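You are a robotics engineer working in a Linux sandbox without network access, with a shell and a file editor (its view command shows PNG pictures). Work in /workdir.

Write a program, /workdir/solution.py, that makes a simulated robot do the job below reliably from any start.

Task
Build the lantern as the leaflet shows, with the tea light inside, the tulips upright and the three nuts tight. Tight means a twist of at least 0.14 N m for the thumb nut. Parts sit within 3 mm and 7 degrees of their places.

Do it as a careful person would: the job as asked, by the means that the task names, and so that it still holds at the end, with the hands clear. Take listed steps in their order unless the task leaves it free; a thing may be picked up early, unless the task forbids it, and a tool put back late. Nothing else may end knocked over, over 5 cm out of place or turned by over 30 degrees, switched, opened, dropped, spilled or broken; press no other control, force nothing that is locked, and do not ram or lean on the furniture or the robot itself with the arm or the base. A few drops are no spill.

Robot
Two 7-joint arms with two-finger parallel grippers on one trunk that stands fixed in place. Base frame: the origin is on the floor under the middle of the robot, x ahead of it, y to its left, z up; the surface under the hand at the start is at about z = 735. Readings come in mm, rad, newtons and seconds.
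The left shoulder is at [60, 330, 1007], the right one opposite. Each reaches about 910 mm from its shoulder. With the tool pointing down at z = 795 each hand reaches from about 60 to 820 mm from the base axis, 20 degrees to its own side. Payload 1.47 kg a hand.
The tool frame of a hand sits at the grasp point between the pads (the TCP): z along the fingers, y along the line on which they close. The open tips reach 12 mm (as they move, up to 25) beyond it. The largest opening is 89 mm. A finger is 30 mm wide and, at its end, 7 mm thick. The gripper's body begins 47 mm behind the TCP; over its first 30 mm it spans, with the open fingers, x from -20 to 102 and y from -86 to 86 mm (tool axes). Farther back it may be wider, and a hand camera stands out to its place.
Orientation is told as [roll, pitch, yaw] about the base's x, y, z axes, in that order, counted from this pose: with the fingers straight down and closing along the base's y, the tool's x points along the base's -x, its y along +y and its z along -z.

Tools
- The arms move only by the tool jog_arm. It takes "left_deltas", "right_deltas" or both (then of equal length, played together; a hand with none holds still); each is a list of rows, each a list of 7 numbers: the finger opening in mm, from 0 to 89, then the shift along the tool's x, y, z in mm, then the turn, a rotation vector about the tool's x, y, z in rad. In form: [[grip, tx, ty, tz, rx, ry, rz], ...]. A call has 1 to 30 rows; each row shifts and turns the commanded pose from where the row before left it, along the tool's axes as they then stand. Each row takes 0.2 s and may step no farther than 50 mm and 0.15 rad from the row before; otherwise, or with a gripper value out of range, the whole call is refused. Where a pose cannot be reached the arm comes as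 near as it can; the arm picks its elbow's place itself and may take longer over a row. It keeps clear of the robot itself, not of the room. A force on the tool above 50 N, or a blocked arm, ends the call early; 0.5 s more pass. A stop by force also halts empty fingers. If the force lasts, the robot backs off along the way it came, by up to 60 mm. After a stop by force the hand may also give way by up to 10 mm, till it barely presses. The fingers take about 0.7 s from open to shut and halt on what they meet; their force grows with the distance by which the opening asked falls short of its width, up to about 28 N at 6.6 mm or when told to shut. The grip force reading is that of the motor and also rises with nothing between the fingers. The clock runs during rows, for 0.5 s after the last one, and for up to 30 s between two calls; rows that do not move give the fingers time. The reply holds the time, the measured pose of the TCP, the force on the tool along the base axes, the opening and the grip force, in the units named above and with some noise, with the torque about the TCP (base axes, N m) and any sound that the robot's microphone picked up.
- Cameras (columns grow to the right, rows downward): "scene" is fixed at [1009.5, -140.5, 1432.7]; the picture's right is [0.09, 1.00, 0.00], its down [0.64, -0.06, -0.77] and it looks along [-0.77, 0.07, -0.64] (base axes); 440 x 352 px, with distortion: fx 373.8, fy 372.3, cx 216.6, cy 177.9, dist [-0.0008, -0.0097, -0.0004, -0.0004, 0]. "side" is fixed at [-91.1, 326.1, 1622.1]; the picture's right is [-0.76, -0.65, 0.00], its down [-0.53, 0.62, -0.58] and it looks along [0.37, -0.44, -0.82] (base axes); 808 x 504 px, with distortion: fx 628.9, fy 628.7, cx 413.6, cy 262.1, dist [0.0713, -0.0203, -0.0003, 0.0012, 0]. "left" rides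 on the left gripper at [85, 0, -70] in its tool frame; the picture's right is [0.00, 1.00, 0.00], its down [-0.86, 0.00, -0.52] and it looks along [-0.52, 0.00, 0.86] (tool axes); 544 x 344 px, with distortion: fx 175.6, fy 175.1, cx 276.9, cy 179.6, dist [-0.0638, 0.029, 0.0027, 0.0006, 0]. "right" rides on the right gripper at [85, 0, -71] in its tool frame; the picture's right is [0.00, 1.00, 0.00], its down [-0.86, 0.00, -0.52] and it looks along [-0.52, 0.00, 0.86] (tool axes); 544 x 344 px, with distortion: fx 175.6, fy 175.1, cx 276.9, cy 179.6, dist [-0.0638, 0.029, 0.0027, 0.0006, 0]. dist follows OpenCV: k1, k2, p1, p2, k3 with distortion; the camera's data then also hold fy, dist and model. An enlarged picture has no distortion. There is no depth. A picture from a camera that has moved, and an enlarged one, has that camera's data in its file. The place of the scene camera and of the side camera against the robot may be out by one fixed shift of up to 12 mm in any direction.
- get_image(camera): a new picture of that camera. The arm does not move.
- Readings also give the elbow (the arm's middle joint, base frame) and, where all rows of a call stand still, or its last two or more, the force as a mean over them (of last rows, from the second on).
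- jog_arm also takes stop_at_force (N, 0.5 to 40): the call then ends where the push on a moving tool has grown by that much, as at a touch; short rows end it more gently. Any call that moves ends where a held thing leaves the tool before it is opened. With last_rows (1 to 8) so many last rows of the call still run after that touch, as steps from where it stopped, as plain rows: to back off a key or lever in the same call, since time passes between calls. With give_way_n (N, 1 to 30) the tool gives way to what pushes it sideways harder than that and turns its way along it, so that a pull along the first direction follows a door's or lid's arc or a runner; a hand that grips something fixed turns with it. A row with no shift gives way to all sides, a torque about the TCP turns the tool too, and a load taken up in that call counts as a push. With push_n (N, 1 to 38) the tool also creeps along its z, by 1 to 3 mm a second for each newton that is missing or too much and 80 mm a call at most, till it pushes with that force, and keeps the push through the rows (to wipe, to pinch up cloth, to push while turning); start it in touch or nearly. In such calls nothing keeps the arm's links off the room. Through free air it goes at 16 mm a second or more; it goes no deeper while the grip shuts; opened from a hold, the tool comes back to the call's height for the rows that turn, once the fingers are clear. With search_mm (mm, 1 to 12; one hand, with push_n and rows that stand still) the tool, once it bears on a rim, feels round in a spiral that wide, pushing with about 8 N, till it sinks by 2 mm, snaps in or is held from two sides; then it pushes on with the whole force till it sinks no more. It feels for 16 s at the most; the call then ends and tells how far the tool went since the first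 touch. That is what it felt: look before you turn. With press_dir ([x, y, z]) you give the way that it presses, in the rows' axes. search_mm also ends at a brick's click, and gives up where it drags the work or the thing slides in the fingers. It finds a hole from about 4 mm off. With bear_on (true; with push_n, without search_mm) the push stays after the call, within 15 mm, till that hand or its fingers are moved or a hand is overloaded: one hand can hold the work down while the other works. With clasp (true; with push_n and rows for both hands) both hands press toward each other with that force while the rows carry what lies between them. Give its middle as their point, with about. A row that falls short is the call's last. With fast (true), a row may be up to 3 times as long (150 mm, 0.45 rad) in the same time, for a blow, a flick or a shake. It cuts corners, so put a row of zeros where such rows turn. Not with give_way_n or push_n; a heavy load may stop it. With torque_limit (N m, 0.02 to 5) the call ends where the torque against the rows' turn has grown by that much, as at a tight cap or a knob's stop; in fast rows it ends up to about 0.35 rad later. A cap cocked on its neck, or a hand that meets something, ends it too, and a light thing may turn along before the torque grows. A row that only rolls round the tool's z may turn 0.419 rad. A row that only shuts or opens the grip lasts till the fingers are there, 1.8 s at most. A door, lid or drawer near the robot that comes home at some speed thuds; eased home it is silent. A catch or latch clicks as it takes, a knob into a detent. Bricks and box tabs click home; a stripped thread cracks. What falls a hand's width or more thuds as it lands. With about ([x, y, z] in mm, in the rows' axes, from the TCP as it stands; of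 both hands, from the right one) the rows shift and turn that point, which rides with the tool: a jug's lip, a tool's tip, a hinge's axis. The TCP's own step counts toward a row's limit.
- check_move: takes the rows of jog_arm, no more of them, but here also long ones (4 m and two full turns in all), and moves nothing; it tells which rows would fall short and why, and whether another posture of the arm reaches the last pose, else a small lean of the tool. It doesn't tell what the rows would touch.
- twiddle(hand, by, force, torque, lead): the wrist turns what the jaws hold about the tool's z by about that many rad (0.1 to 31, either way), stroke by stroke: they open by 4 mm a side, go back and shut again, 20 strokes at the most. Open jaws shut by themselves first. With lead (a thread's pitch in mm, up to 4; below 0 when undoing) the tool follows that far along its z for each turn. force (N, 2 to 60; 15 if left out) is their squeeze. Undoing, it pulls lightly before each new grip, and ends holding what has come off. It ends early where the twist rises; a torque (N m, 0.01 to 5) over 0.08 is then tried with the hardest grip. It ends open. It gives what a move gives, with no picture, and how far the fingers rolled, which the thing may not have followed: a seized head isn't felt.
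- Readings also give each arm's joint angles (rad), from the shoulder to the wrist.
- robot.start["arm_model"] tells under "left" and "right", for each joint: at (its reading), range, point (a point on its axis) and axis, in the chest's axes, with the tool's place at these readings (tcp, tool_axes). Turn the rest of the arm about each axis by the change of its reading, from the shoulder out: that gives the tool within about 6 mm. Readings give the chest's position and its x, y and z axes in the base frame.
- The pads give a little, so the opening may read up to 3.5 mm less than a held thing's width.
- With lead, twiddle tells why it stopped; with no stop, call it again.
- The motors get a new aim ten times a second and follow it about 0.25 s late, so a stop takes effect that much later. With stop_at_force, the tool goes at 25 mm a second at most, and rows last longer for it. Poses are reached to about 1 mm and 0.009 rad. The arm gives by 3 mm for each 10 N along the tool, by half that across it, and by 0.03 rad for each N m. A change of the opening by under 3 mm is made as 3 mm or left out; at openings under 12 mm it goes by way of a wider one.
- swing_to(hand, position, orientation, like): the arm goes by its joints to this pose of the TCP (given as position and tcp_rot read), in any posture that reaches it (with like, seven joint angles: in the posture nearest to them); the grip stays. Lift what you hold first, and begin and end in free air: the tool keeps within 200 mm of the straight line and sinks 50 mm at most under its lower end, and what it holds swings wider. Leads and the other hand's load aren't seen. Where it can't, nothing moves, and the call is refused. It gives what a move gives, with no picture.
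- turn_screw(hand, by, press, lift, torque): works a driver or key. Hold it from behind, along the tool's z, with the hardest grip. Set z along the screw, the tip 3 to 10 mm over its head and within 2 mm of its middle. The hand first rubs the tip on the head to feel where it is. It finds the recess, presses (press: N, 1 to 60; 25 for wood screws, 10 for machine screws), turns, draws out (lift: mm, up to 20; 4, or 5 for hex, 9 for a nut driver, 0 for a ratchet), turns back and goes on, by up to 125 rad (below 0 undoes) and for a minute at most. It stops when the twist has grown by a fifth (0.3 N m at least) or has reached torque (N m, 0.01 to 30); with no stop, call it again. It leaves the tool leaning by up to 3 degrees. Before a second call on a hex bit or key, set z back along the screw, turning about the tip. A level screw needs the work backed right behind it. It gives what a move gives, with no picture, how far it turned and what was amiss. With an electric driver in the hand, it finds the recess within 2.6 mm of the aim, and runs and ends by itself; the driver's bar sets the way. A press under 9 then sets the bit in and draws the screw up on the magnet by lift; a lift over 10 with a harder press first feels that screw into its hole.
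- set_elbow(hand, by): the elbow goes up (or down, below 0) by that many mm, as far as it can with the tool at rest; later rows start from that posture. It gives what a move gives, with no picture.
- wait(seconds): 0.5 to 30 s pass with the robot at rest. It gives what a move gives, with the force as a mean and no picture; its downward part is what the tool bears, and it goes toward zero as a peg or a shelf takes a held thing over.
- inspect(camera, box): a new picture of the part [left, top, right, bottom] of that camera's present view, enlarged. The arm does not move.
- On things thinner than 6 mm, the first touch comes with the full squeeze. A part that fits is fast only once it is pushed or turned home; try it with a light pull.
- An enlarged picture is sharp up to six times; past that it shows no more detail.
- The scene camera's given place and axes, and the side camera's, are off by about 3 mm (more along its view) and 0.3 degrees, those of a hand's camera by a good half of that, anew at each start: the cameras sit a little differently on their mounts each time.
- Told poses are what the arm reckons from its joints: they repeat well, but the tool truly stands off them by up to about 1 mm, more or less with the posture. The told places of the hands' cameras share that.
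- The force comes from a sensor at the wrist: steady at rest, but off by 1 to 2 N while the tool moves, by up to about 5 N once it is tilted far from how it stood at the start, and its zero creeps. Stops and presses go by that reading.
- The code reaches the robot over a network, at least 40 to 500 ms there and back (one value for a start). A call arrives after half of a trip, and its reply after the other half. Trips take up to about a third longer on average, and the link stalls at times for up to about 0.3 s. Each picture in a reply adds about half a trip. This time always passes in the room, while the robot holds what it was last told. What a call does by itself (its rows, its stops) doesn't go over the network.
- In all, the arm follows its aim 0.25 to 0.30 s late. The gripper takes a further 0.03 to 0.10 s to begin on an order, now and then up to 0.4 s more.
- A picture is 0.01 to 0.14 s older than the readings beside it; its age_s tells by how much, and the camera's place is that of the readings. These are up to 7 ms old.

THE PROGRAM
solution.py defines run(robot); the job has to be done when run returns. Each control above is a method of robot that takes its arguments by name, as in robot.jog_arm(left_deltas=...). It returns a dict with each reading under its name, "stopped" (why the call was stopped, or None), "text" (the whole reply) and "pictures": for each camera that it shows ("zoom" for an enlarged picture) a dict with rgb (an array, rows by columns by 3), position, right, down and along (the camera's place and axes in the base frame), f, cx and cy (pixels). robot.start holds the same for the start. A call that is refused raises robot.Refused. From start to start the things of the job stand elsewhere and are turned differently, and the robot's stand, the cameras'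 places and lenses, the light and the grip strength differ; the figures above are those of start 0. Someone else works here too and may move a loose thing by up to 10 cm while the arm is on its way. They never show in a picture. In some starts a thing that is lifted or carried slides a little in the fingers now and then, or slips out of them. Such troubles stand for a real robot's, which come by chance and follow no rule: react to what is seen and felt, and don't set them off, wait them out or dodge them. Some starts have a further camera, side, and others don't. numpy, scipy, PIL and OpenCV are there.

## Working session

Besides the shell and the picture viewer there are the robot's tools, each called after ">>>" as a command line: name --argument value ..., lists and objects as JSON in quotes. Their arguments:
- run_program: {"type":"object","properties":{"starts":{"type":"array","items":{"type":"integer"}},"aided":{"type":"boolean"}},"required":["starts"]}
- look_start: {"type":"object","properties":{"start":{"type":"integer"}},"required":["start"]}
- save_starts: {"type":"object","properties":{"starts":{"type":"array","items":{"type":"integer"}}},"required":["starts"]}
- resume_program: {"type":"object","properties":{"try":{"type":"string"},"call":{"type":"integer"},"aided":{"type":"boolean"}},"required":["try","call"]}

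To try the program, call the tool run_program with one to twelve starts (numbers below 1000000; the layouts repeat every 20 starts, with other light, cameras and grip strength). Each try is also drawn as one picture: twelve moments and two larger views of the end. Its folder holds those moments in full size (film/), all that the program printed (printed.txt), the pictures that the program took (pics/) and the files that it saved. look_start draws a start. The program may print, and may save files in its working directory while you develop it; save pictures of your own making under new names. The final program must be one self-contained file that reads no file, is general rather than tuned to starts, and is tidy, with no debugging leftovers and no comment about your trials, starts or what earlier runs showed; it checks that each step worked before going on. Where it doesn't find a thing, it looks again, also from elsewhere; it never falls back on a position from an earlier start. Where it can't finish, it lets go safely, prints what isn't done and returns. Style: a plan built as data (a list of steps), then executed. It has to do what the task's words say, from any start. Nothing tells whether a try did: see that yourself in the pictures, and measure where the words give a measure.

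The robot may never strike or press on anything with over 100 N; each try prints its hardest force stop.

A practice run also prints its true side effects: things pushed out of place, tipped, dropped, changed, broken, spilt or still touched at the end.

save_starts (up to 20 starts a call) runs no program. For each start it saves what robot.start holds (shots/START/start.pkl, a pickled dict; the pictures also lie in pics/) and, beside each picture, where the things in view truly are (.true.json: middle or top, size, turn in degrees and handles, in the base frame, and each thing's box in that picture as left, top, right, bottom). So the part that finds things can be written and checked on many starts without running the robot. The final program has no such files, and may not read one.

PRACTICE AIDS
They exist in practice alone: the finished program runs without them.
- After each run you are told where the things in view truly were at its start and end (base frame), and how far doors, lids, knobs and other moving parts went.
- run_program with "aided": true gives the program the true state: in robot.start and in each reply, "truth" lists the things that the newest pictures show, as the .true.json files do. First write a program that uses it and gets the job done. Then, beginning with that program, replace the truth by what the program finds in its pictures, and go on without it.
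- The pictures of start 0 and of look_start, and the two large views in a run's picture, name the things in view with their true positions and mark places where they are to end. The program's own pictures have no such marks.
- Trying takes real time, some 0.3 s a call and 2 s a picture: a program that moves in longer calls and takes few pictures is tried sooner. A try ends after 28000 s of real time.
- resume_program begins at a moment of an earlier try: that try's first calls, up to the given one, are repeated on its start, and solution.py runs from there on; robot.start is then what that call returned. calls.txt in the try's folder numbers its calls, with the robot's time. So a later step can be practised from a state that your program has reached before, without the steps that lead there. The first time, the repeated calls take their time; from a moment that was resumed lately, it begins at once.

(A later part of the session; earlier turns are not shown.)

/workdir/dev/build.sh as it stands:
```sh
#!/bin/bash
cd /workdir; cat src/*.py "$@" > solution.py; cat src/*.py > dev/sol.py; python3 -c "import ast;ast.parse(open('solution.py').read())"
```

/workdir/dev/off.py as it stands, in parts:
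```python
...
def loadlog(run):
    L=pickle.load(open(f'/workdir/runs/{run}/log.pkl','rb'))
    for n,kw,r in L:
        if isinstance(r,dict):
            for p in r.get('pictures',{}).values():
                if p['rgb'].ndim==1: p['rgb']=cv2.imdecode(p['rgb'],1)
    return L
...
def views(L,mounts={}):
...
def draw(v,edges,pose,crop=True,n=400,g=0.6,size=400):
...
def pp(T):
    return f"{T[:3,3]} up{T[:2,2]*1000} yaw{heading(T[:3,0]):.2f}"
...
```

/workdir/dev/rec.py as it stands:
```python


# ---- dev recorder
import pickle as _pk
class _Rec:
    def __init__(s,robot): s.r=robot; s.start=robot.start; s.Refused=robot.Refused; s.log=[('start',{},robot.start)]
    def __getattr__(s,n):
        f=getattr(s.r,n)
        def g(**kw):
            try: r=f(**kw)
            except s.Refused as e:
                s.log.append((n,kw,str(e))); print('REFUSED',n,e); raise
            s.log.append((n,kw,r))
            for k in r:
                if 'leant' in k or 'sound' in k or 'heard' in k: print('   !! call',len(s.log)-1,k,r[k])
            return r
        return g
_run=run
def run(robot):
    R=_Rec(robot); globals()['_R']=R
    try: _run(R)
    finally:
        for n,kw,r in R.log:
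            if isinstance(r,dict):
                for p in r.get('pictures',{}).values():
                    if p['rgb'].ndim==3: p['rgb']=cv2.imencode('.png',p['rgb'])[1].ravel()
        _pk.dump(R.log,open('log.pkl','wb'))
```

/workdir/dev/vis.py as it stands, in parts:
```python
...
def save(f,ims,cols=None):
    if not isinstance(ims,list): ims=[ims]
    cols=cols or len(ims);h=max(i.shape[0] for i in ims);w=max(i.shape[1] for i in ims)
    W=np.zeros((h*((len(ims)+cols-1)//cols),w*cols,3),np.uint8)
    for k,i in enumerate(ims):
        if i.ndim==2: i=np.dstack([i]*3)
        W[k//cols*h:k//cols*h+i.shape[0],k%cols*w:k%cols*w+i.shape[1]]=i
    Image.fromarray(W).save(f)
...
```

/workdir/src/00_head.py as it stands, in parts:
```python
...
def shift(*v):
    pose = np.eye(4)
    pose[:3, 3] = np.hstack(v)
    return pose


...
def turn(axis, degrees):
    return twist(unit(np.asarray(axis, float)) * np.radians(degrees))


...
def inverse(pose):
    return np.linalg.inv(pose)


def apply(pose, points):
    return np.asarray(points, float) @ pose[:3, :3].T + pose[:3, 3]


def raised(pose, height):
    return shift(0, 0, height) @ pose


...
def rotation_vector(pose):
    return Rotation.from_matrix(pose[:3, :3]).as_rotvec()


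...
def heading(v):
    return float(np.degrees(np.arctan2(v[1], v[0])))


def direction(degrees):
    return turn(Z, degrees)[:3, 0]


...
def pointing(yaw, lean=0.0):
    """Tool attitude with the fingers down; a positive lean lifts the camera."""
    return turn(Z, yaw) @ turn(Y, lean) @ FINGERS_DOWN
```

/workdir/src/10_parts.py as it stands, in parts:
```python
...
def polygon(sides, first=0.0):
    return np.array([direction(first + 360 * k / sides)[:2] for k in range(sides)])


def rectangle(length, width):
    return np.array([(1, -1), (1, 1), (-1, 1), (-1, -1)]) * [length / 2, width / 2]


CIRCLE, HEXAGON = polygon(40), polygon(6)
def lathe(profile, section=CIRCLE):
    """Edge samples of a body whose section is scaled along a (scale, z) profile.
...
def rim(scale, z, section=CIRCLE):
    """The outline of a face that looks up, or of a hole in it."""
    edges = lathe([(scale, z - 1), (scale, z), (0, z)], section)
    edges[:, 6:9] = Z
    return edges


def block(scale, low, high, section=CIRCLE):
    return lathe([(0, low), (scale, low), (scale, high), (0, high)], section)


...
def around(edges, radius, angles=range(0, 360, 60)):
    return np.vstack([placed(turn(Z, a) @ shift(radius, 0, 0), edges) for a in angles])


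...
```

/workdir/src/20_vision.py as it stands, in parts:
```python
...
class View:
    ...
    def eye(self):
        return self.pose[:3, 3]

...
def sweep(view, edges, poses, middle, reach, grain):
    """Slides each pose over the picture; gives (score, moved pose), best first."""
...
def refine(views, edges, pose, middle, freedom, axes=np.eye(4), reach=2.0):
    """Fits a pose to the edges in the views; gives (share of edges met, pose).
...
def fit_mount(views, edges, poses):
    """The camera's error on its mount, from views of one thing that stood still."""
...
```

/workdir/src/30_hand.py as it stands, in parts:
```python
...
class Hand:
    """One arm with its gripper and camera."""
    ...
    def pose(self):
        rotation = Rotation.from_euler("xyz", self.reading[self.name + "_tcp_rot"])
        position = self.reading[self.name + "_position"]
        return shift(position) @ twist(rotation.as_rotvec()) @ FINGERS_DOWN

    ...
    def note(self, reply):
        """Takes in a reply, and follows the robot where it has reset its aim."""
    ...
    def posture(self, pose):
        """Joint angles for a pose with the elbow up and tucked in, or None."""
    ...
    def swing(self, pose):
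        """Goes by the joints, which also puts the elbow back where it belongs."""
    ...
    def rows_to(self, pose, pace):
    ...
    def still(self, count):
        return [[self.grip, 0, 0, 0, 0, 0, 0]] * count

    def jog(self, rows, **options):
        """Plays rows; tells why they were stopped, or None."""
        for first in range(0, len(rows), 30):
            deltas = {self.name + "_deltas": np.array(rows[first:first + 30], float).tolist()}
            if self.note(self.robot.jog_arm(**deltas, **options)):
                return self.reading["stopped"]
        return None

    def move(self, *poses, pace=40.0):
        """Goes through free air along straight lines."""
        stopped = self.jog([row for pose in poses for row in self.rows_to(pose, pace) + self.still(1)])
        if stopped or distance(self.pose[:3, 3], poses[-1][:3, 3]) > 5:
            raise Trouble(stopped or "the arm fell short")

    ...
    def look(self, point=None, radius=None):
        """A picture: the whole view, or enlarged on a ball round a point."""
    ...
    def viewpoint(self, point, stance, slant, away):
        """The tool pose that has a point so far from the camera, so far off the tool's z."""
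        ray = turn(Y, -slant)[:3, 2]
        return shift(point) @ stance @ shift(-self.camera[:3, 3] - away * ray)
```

View /tmp/a.png

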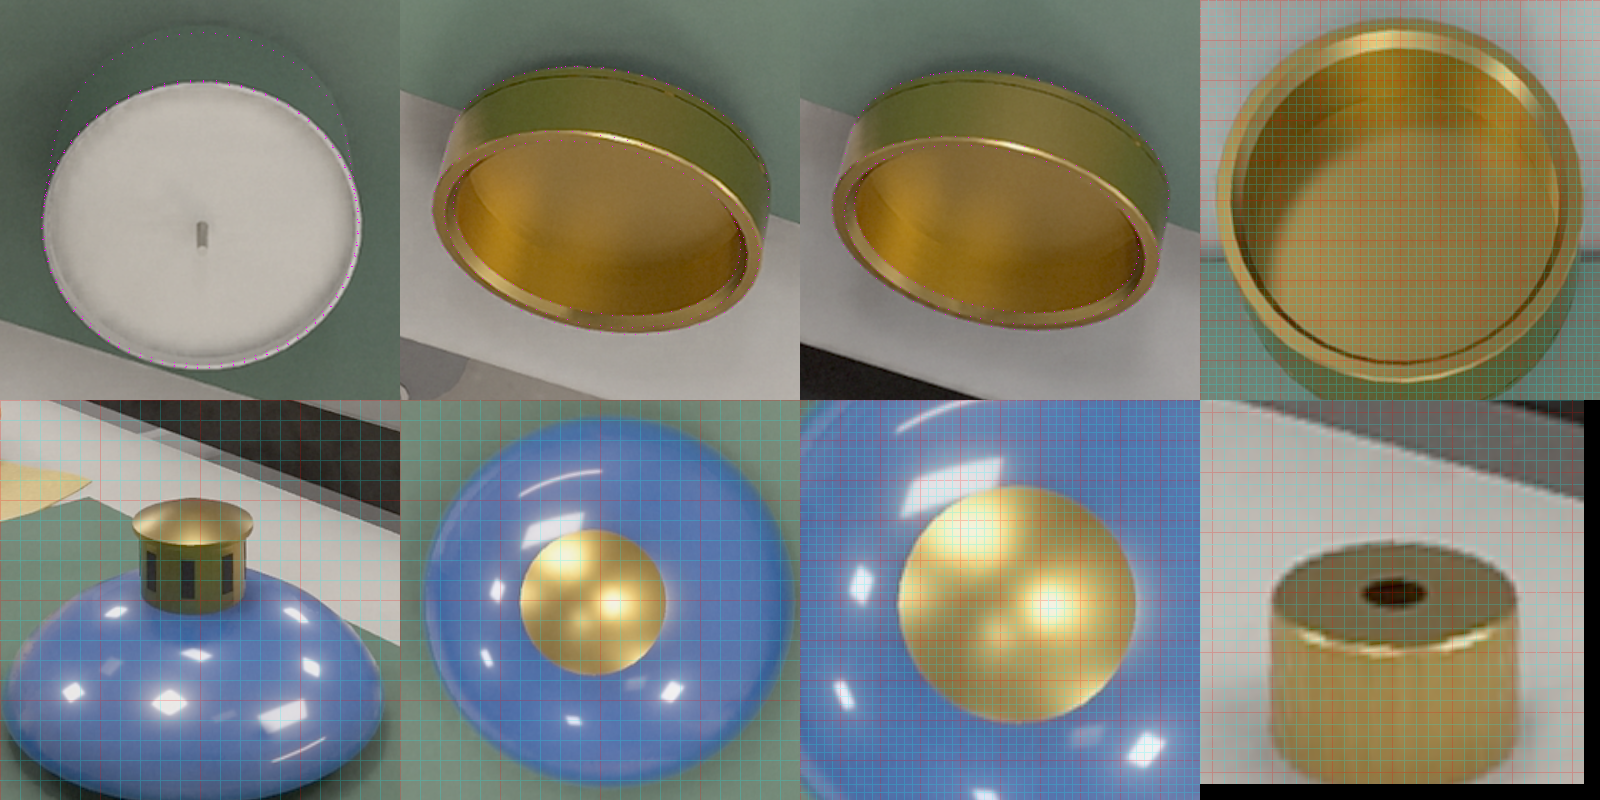

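```bash
cd /workdir; cat > /tmp/e.py <<'E'
from off import *
V=views(loadlog('007_start7'))
def ring(R=75.3,r=43.2,hr=62,h=3.25): return np.vstack([lathe([(r,0),(R,0),(R,8),(r,8),(r,0),(R,0)],HEXAGON),around(rim(h,8),hr)])
def base(R=78.4,H=12.7,rr=62,rod=2.5,short=102,long=116.5,po=27.6,pi=25,pz=50.5,pf=47.5,bx=73,bw=9,bl=32,bh=8):
    r=lambda top,c,t:lathe([(rod,H-1),(rod,H),(rod,top-c),(t,top),(0,top)],polygon(24))
    return np.vstack([block(R,0,H,HEXAGON),around(r(long,1.5,1.5),rr,(0,120,240)),around(r(short,1.8,1.0),rr,(60,180,300)),
      around(rim(1,bh,rectangle(bw,bl)),bx,range(30,390,60))])
def one(E,T0,ids,mid,fr=[9,9,9,.01,.01,5]):
  for i in ids:
    v=V[i];s,T=sweep(v,E,[T0],mid,8,.6)[0]
    s2,T=refine([v],E,T,mid,fr,reach=2);d=apply(T,mid)-apply(T0,mid)
    print(i,round(s,2),round(s2,2),d,'tool',d@v.tool[:3,:3],'yaw %.2f'%heading((T@inverse(T0))[:3,0]),'at',apply(inverse(v.tool),apply(T0,mid)).round(0),'f',v.focal[0], 'cam',(inverse(v.tool)@v.told)[:3,3])
one(ring(),shift(580,-197,747)@turn(Z,90),(83,85,87,89),[0,0,8])
one(rim(19,16),shift(406,-31,747),(74,76,78,80),[0,0,16])
one(base(),shift(570,0,747)@turn(Z,90),range(47,62,2),[0,0,50])
one(base(),shift(570,0,747)@turn(Z,90),range(5,20,2),[0,0,50])
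E
time dev/py /tmp/e.py
```

```text
83 0.54 0.64 [1.44 1.35 1.95] tool [ 1.35  1.44 -1.94] yaw -0.11 at [ 33.  -1. 220.] f 289.9 cam [ 85.54   0.97 -70.73]
85 0.5 0.73 [1.25 0.94 1.09] tool [ 0.94  1.25 -1.09] yaw 0.01 at [ 67.  -0. 124.] f 314.6 cam [ 85.1    0.58 -70.9 ]
87 0.56 0.8 [1.08 2.35 0.64] tool [ 2.11  1.07 -1.22] yaw 0.00 at [-40.   0. 188.] f 572.2 cam [ 84.93   0.64 -70.51]
89 0.52 0.68 [2.4  0.29 0.71] tool [ 2.35  0.54 -0.71] yaw -0.03 at [-13.  -0. 133.] f 453.6 cam [ 85.53   0.02 -70.6 ]
74 0.71 0.95 [1.32 1.84 7.13] tool [ 1.84  1.32 -7.13] yaw -0.53 at [ 32.  -0. 218.] f 289.9 cam [ 85.1    0.95 -70.7 ]
76 0.58 0.99 [1.33 1.47 3.49] tool [ 1.48  1.32 -3.49] yaw -0.94 at [ 67.  -0. 122.] f 908.4 cam [ 85.64   0.81 -70.63]
78 0.85 0.99 [1.49 1.37 3.4 ] tool [ 0.44  1.51 -3.63] yaw -0.87 at [-40.  -1. 186.] f 1038.6 cam [ 84.83   0.83 -70.47]
80 0.75 0.99 [1.63 0.27 3.19] tool [ 1.62  0.3  -3.19] yaw -0.95 at [-13.  -0. 132.] f 1032.6 cam [ 85.74   0.06 -70.23]
47 0.49 0.55 [ 0.99 -1.21 -0.42] tool [-1.21  0.99  0.42] yaw -0.03 at [ 41.  -0. 185.] f 378.5 cam [ 85.2    0.54 -70.4 ]
49 0.49 0.48 [ 1.09 -0.78  0.34] tool [-0.78  1.09 -0.35] yaw 0.02 at [ 13.  -0. 126.] f 358.5 cam [ 85.5    0.44 -70.7 ]
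51 0.54 0.54 [ 0.6  -1.15 -0.28] tool [-1.09 -0.69  0.29] yaw -0.03 at [ 32.  -0. 123.] f 328.9 cam [ 84.5    0.3  -70.57]
53 0.57 0.54 [ 0.82 -0.55  0.6 ] tool [-0.17  0.82 -0.79] yaw 0.05 at [ 28.  -0. 141.] f 358.6 cam [ 85.17   0.62 -70.44]
55 0.38 0.4 [ 1.14 -1.89 -0.41] tool [-1.63  1.14  1.04] yaw 0.07 at [ 10.  -0. 157.] f 402.9 cam [ 85.32   1.22 -70.32]
57 0.57 0.53 [ 1.3  -1.76  0.05] tool [ 1.3   1.76 -0.06] yaw 0.08 at [ 33.   1. 122.] f 327.8 cam [ 85.6   -0.39 -70.6 ]
59 0.49 0.54 [ 0.3  -1.66 -0.23] tool [ 1.66 -0.29  0.22] yaw 0.03 at [ 33.  -0. 122.] f 326.7 cam [ 84.69  -0.6  -70.25]
61 0.54 0.51 [ 1.67 -1.99 -0.15] tool [1.67 1.99 0.15] yaw 0.03 at [  6.   1. 218.] f 469.1 cam [ 85.91  -0.15 -70.64]
5 0.37 0.51 [-0.87 -2.79  3.14] tool [ 2.79  0.87 -3.14] yaw 0.06 at [ 40.   1. 186.] f 380.8 cam [ 84.8   -0.08 -70.4 ]
7 0.39 0.29 [-0.58 -1.    1.42] tool [ 1.    0.58 -1.42] yaw -0.06 at [ 13.  -0. 126.] f 357.0 cam [ 84.7   -0.45 -70.6 ]
9 0.44 0.43 [-1.19 -1.15  2.38] tool [ 1.6  -0.4  -2.38] yaw 0.17 at [ 34.   0. 123.] f 326.7 cam [ 84.69   0.31 -70.17]
11 0.5 0.43 [-0.72 -0.65  1.74] tool [ 1.43  0.72 -1.18] yaw 0.11 at [ 29.  -0. 142.] f 358.6 cam [ 84.48  -0.31 -70.46]
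13 0.39 0.34 [-0.71 -2.71  2.4 ] tool [ 1.73  0.7  -3.19] yaw -0.11 at [ 10.   1. 158.] f 404.1 cam [ 84.74  -0.42 -70.2 ]
15 0.46 0.46 [ 1.18 -2.22  2.35] tool [ 1.17  2.22 -2.36] yaw -0.01 at [ 33.   1. 123.] f 327.1 cam [ 85.54  -0.23 -69.93]
17 0.53 0.42 [ 1.24 -0.3   1.69] tool [-0.29  1.24 -1.69] yaw 0.06 at [ 33.   1. 122.] f 327.8 cam [ 85.7    0.47 -70.1 ]
19 0.44 0.44 [ 1.37 -2.39  2.69] tool [ 1.37  2.39 -2.68] yaw 0.04 at [  7.   0. 219.] f 469.1 cam [ 85.31  -0.29 -70.24]
real	0m1.662s
user	0m1.566s
sys	0m0.104s
```

```bash
cd /workdir; cat > dev/t1.py <<'E'
def run(robot):
    np.set_printoptions(suppress=True,linewidth=250,precision=1,floatmode='fixed',sign='+')
    L,R=Hand(robot,'left'),Hand(robot,'right')
    T={}
    for t in robot.start['truth']: T.setdefault(t['name'],[]).append(np.array(t['centre']))
    P=sorted(T['corner post'],key=lambda p:p[0]);B=np.array([P[0][0]+140,P[0][1]-130,747])
    out=open('out.txt','w')
    R.swing(shift(330,-330,1050)@pointing(270))
    def go(h,p,yaw,lean,sl,d,rad,sw=False):
        V=h.viewpoint(p,pointing(yaw,lean),sl,d)
        if h.posture(V) is None: print('no reach',p,yaw);return
        (h.swing if sw else h.move)(V);h.jog(h.still(4));return h.look(p,rad)
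    for h in (L,R):
        s=h.side
        for c,rad in ([(P[2]+[0,0,42],15)] if h is L else [(T['top ring'][0],80)])+[(B+[0,-62,102],8)]:
            go(h,c,h.yaw,0,10,260,rad,True)
            for a in ((0,0,0,140),(0,0,28,170),(0,30,15,170),(0,-20,18,220),(90,0,15,150),(180,0,15,150),(90,0,15,280)):
                go(h,c,h.yaw+a[0]*s,*a[1:],rad)
        for k in range(6):
            c=B+62*direction(30+60*k)+[0,0,102+14.5*(k%2)]
            go(h,c,h.yaw,0,0,140,8);go(h,c,h.yaw,0,28,180,8)
        if h is L:
            for k in range(6):
                G=shift(B+62*direction(30+60*k)+[0,0,200])@pointing(90)
                h.move(raised(G,20));h.move(G);e=[h.pose[:3,3]-G[:3,3]]
                for j in range(4): h.note(robot.wait(seconds=.5));e.append(h.pose[:3,3]-G[:3,3])
                print('wait',*e,file=out);e=[]
                for j in range(6):
                    h.jog(h.rows_to(shift(G[:3,3]-h.pose[:3,3])@h.aim,10)+h.still(3));e.append(h.pose[:3,3]-G[:3,3])
                print('  corr',*e,file=out);e=[]
                for j in range(5):
                    G=raised(G,-3);h.jog(h.rows_to(raised(h.aim,-3),1));e.append(h.pose[:3,3]-G[:3,3])
                print('  down',*e,file=out)
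            h.swing(shift(400,B[1]+380,1130)@pointing(90))
E
dev/build.sh dev/t1.py dev/rec.py
```

```text
(no output)
```

>>> run_program --starts '[10]' --aided true

```text
start 10: the program crashed; ended at 221 s after 164 calls; force stops 0; side effects: none; picture: runs/008_start10/film.png
truly, at the start (base frame, mm): candle cup middle [401.0, -204.0, 753.0], turned 46.0 degrees; tea light middle [405.0, -21.0, 757.0], turned 49.0 degrees; corner post middle [430.0, 78.0, 789.0], turned -90.0 degrees; corner post middle [450.0, 128.0, 789.0], turned -90.0 degrees; corner post middle [515.0, 78.0, 789.0], turned -90.0 degrees; corner post middle [535.0, 128.0, 789.0], turned -90.0 degrees; corner post middle [600.0, 78.0, 789.0], turned -90.0 degrees; corner post middle [620.0, 128.0, 789.0], turned -90.0 degrees; blue tulip panel middle [436.0, 198.0, 786.0], turned -90.0 degrees; yellow tulip panel middle [456.0, 278.0, 786.0], turned -90.0 degrees; blue tulip panel middle [541.0, 278.0, 786.0], turned -90.0 degrees; yellow tulip panel middle [521.0, 198.0, 786.0], turned -90.0 degrees; blue tulip panel middle [606.0, 198.0, 786.0], turned -90.0 degrees; yellow tulip panel middle [626.0, 278.0, 786.0], turned -90.0 degrees; top ring middle [600.0, -240.0, 751.0], turned 161.0 degrees; lantern roof middle [455.0, -477.0, 767.0], turned 33.0 degrees
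truly, at the end (base frame, mm): candle cup middle [401.0, -204.0, 753.0], turned 46.0 degrees; tea light middle [405.0, -21.0, 757.0], turned 49.0 degrees; corner post middle [430.0, 78.0, 789.0], turned -90.0 degrees; corner post middle [450.0, 128.0, 789.0], turned -90.0 degrees; corner post middle [515.0, 78.0, 789.0], turned -90.0 degrees; corner post middle [535.0, 128.0, 789.0], turned -90.0 degrees; corner post middle [600.0, 78.0, 789.0], turned -90.0 degrees; corner post middle [620.0, 128.0, 789.0], turned -90.0 degrees; blue tulip panel middle [436.0, 198.0, 786.0], turned -90.0 degrees; yellow tulip panel middle [456.0, 278.0, 786.0], turned -90.0 degrees; blue tulip panel middle [541.0, 278.0, 786.0], turned -90.0 degrees; yellow tulip panel middle [521.0, 198.0, 786.0], turned -90.0 degrees; blue tulip panel middle [606.0, 198.0, 786.0], turned -90.0 degrees; yellow tulip panel middle [626.0, 278.0, 786.0], turned -90.0 degrees; top ring middle [600.0, -240.0, 751.0], turned 161.0 degrees; lantern roof middle [455.0, -477.0, 767.0], turned 33.0 degrees
no reach [+570.0 -114.0 +849.0] 90
no reach [+570.0 -114.0 +849.0] 270
no reach [+570.0 -114.0 +849.0] 180
Traceback (most recent call last):
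  File "solution.py", line 568, in run
    try: _run(R)
         ~~~~^^^
  File "solution.py", line 538, in run
    h.move(raised(G,20));h.move(G);e=[h.pose[:3,3]-G[:3,3]]
    ~~~~~~^^^^^^^^^^^^^^
  File "solution.py", line 479, in move
    raise Trouble(stopped or "the arm fell short")
<run_path>.Trouble: the arm fell short
```

```bash
cd /workdir; cat runs/008_start10/out.txt
```

```text
wait [+0.1 -0.3 +0.1] [+0.1 -0.5 +0.2] [+0.1 -0.5 +0.2] [+0.1 -0.5 +0.1] [+0.1 -0.5 +0.2]
  corr [+0.1 -0.5 +0.2] [+0.3 +1.0 -0.6] [+0.0 -0.4 +0.2] [+0.0 -0.4 +0.3] [-0.3 +0.5 -0.6] [+0.1 -0.3 +0.2]
  down [+0.2 -0.4 +0.2] [-0.2 -0.3 +0.6] [-0.1 -0.2 +0.1] [+0.1 -0.7 +0.1] [+0.4 +0.2 +0.3]
wait [+0.5 +0.4 -0.1] [+0.5 +0.3 +0.0] [+0.5 +0.3 +0.0] [+0.5 +0.3 +0.0] [+0.5 +0.3 +0.0]
  corr [-0.2 -0.2 -0.1] [-0.2 -0.3 -0.1] [+0.5 +0.2 -0.1] [-0.4 -0.5 +0.1] [+0.5 -0.2 +0.0] [-0.1 +0.8 -0.1]
  down [+0.1 +0.6 +0.0] [-0.1 +0.5 +0.4] [-0.3 +0.4 +0.1] [-0.2 +0.2 +0.4] [-0.2 +0.4 +0.1]
wait [+0.6 -0.5 +0.1] [+0.5 -0.5 +0.1] [+0.5 -0.5 +0.1] [+0.5 -0.5 +0.1] [+0.6 -0.5 +0.1]
  corr [-0.3 +0.5 +0.0] [+0.3 -0.6 +0.0] [-0.3 +0.4 +0.2] [+0.5 -0.4 +0.1] [-0.2 +0.3 +0.2] [-0.2 +0.3 +0.2]
  down [-0.2 +0.2 -0.4] [-0.3 +0.0 -0.8] [-0.0 -0.1 -0.8] [+0.3 +0.0 +0.1] [+0.1 -0.4 +0.0]
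wait [+0.3 +0.2 +0.1] [+0.2 +0.1 +0.2] [+0.2 +0.1 +0.2] [+0.2 +0.1 +0.2] [+0.2 +0.1 +0.2]
  corr [+0.2 +0.1 +0.2] [+0.2 +0.1 +0.1] [-0.3 -0.5 -0.8] [+0.3 +0.2 +0.1] [-0.4 -0.3 +0.3] [+0.1 +0.3 +0.4]
  down [+0.5 +0.2 +0.1] [+0.3 +0.4 -0.1] [+0.7 -0.1 -0.2] [+0.4 +0.0 -0.1] [+0.3 -0.1 +0.1]
wait [-0.1 -0.1 +0.3] [-0.1 -0.1 +0.4] [-0.1 -0.1 +0.4] [-0.1 -0.1 +0.4] [-0.1 -0.1 +0.4]
  corr [-0.1 -0.1 +0.4] [+0.7 +0.1 -0.4] [-0.4 -0.4 -0.5] [+0.8 +0.1 +0.3] [-0.7 +0.4 +0.3] [-0.2 -0.6 -0.5]
  down [+0.3 +0.2 -0.2] [+0.4 +0.0 -0.6] [+0.8 +0.0 -0.6] [+0.6 -0.1 -0.8] [+0.5 +0.0 +0.0]
```

```bash
cd /workdir
cat > /tmp/e.py <<'E'
from off import *
V=views(loadlog('008_start10'));ids=list(V)[2:];print(ids)
top=np.vstack([around(rim(2.95,84,polygon(3,180)),7.97),rim(5.22,84,polygon(12)),rim(3.02,84,polygon(12))])
def rod(r=2.5,c=1.8,t=1.0): return lathe([(r,-9),(r,-8),(r,-c),(t,0),(0,0)],polygon(24))
def cal(ids,E,T0,mid,zs):
    mount=np.eye(4)
    for it in range(2):
        poses=[]
        for i in ids:
            v=V[i];v.pose=v.told@mount
            s,T=sweep(v,E,[T0],mid,5,.25)[0]
            s2,T=refine([v],E,T,mid,[5,5,zs,.01,.01,3],reach=.6)
            poses.append(T)
            if it: print(i,round(s,2),round(s2,2),T[:3,3]-T0[:3,3],end='; ')
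        if it==0: m,T0=fit_mount([V[i] for i in ids],E,poses);mount=mount@m;print('mount',mount[:3,3],rotation_vector(mount)*1000,pp(T0))
    print();return mount,T0
m1,T=cal(ids[:8],top,shift(515,78,747),[0,0,84],.01)
m2,T=cal(ids[8:13],rod(),shift(570,-114,849),[0,0,0],.01)
ims=[]
for n,i in enumerate(ids[13:]):
    k=n//2;v=V[i];v.pose=v.told@m1;T0=shift(np.array([570,-52,747])+62*direction(30+60*k)+[0,0,102+14.5*(k%2)])
    E=rod(2.5,1.5,1.4) if k%2 else rod()
    s,T=sweep(v,E,[T0],[0,0,0],4,.25)[0];s2,T=refine([v],E,T,[0,0,0],[5,5,.01,.01,.01,3],reach=.6)
    print(k,round(s,2),round(s2,2),T[:3,3]-T0[:3,3],refine([v,V[ids[12+n]]],E,T,[0,0,0],[5,5,5,.01,.01,3],reach=1)[1][:3,3]-T0[:3,3] if n%2 else '')
    ims.append(draw(v,E,T,size=220,n=100))
save('/tmp/a.png',ims[::2]+ims[1::2],6)
E
time dev/py /tmp/e.py
```

```text
[6, 9, 12, 15, 18, 21, 24, 27, 30, 33, 36, 39, 42, 45, 48, 51, 54, 57, 60, 63, 66, 69, 72, 75, 78]
mount [ 1.92  0.5  -1.73] [-1.49 -1.35  0.37] [515.64  78.43 746.48] up[ 0.08 -0.11] yaw-0.02
6 0.91 0.9 [-0.03  0.1   0.  ]; 9 0.9 0.96 [0.09 0.22 0.  ]; 12 0.88 0.98 [-0.04 -0.17 -0.  ]; 15 0.89 0.93 [-0.06 -0.09  0.  ]; 18 0.89 0.96 [ 0.01 -0.04 -0.  ]; 21 0.92 0.96 [0.03 0.07 0.  ]; 24 0.91 0.97 [-0.06 -0.09  0.  ]; 27 0.92 0.88 [ 0.07 -0.03  0.  ]; 
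mount [ 1.66  0.6  -2.44] [-0.91  0.85  0.85] [ 570.67 -113.8   852.77] up[0.02 0.02] yaw-3.01
30 0.85 0.72 [ 0.01 -0.01  0.  ]; 33 0.82 0.85 [0.05 0.14 0.  ]; 36 0.51 0.64 [ 0.   -0.06  0.  ]; 39 0.71 0.79 [-0.11 -0.09 -0.  ]; 42 0.67 0.77 [0.04 0.17 0.  ]; 
0 0.83 0.77 [0.48 0.72 0.  ] 
0 0.5 0.57 [0.56 2.54 0.  ] [0.58 2.3  0.45]
1 0.7 0.56 [0.46 0.63 0.  ] 
1 0.49 0.44 [0.68 1.59 0.  ] [ 0.69  1.8  -0.32]
2 0.78 0.8 [0.64 0.77 0.  ] 
2 0.42 0.6 [0.89 2.34 0.  ] [ 0.86  2.44 -0.18]
3 0.69 0.51 [0.38 0.6  0.  ] 
3 0.51 0.44 [0.96 1.44 0.  ] [ 0.95  1.8  -0.6 ]
4 0.82 0.78 [0.6  0.94 0.  ] 
4 0.49 0.54 [0.81 2.47 0.  ] [ 0.85  2.49 -0.  ]
5 0.75 0.54 [0.7  0.47 0.  ] 
5 0.52 0.51 [0.62 1.8  0.  ] [0.6  1.52 0.54]
real	0m1.586s
user	0m1.369s
sys	0m0.149s
```

View /tmp/a.png

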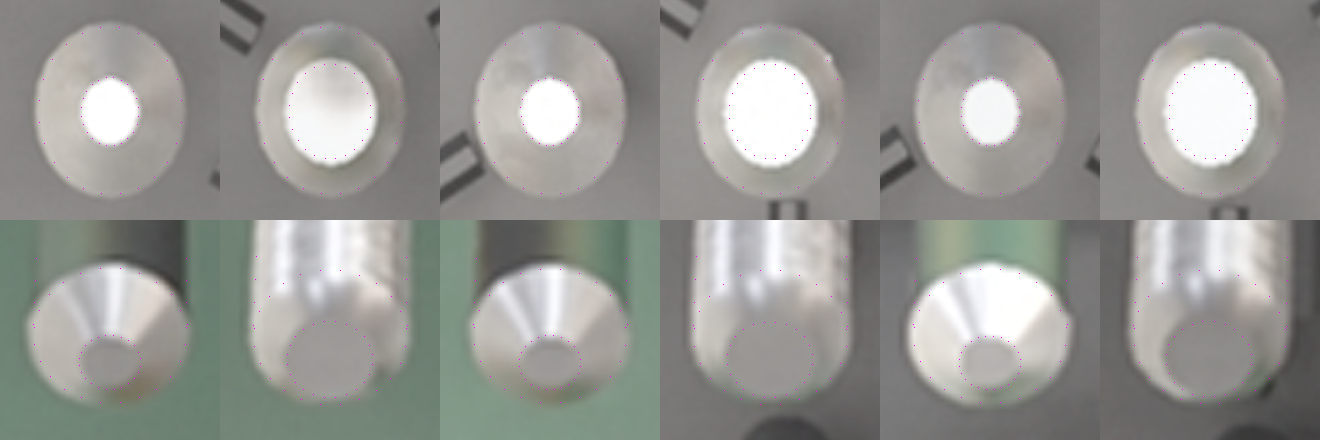

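```bash
cd /workdir && ls -R src dev | head -50 && wc -l src/*
```

```text
dev:
build.sh
lib0.py
mont.py
off.py
py
rec.py
sol.py
t1.py
vis.py

src:
00_head.py
10_parts.py
20_vision.py
30_hand.py
  105 src/00_head.py
   84 src/10_parts.py
  179 src/20_vision.py
  145 src/30_hand.py
  513 total
```

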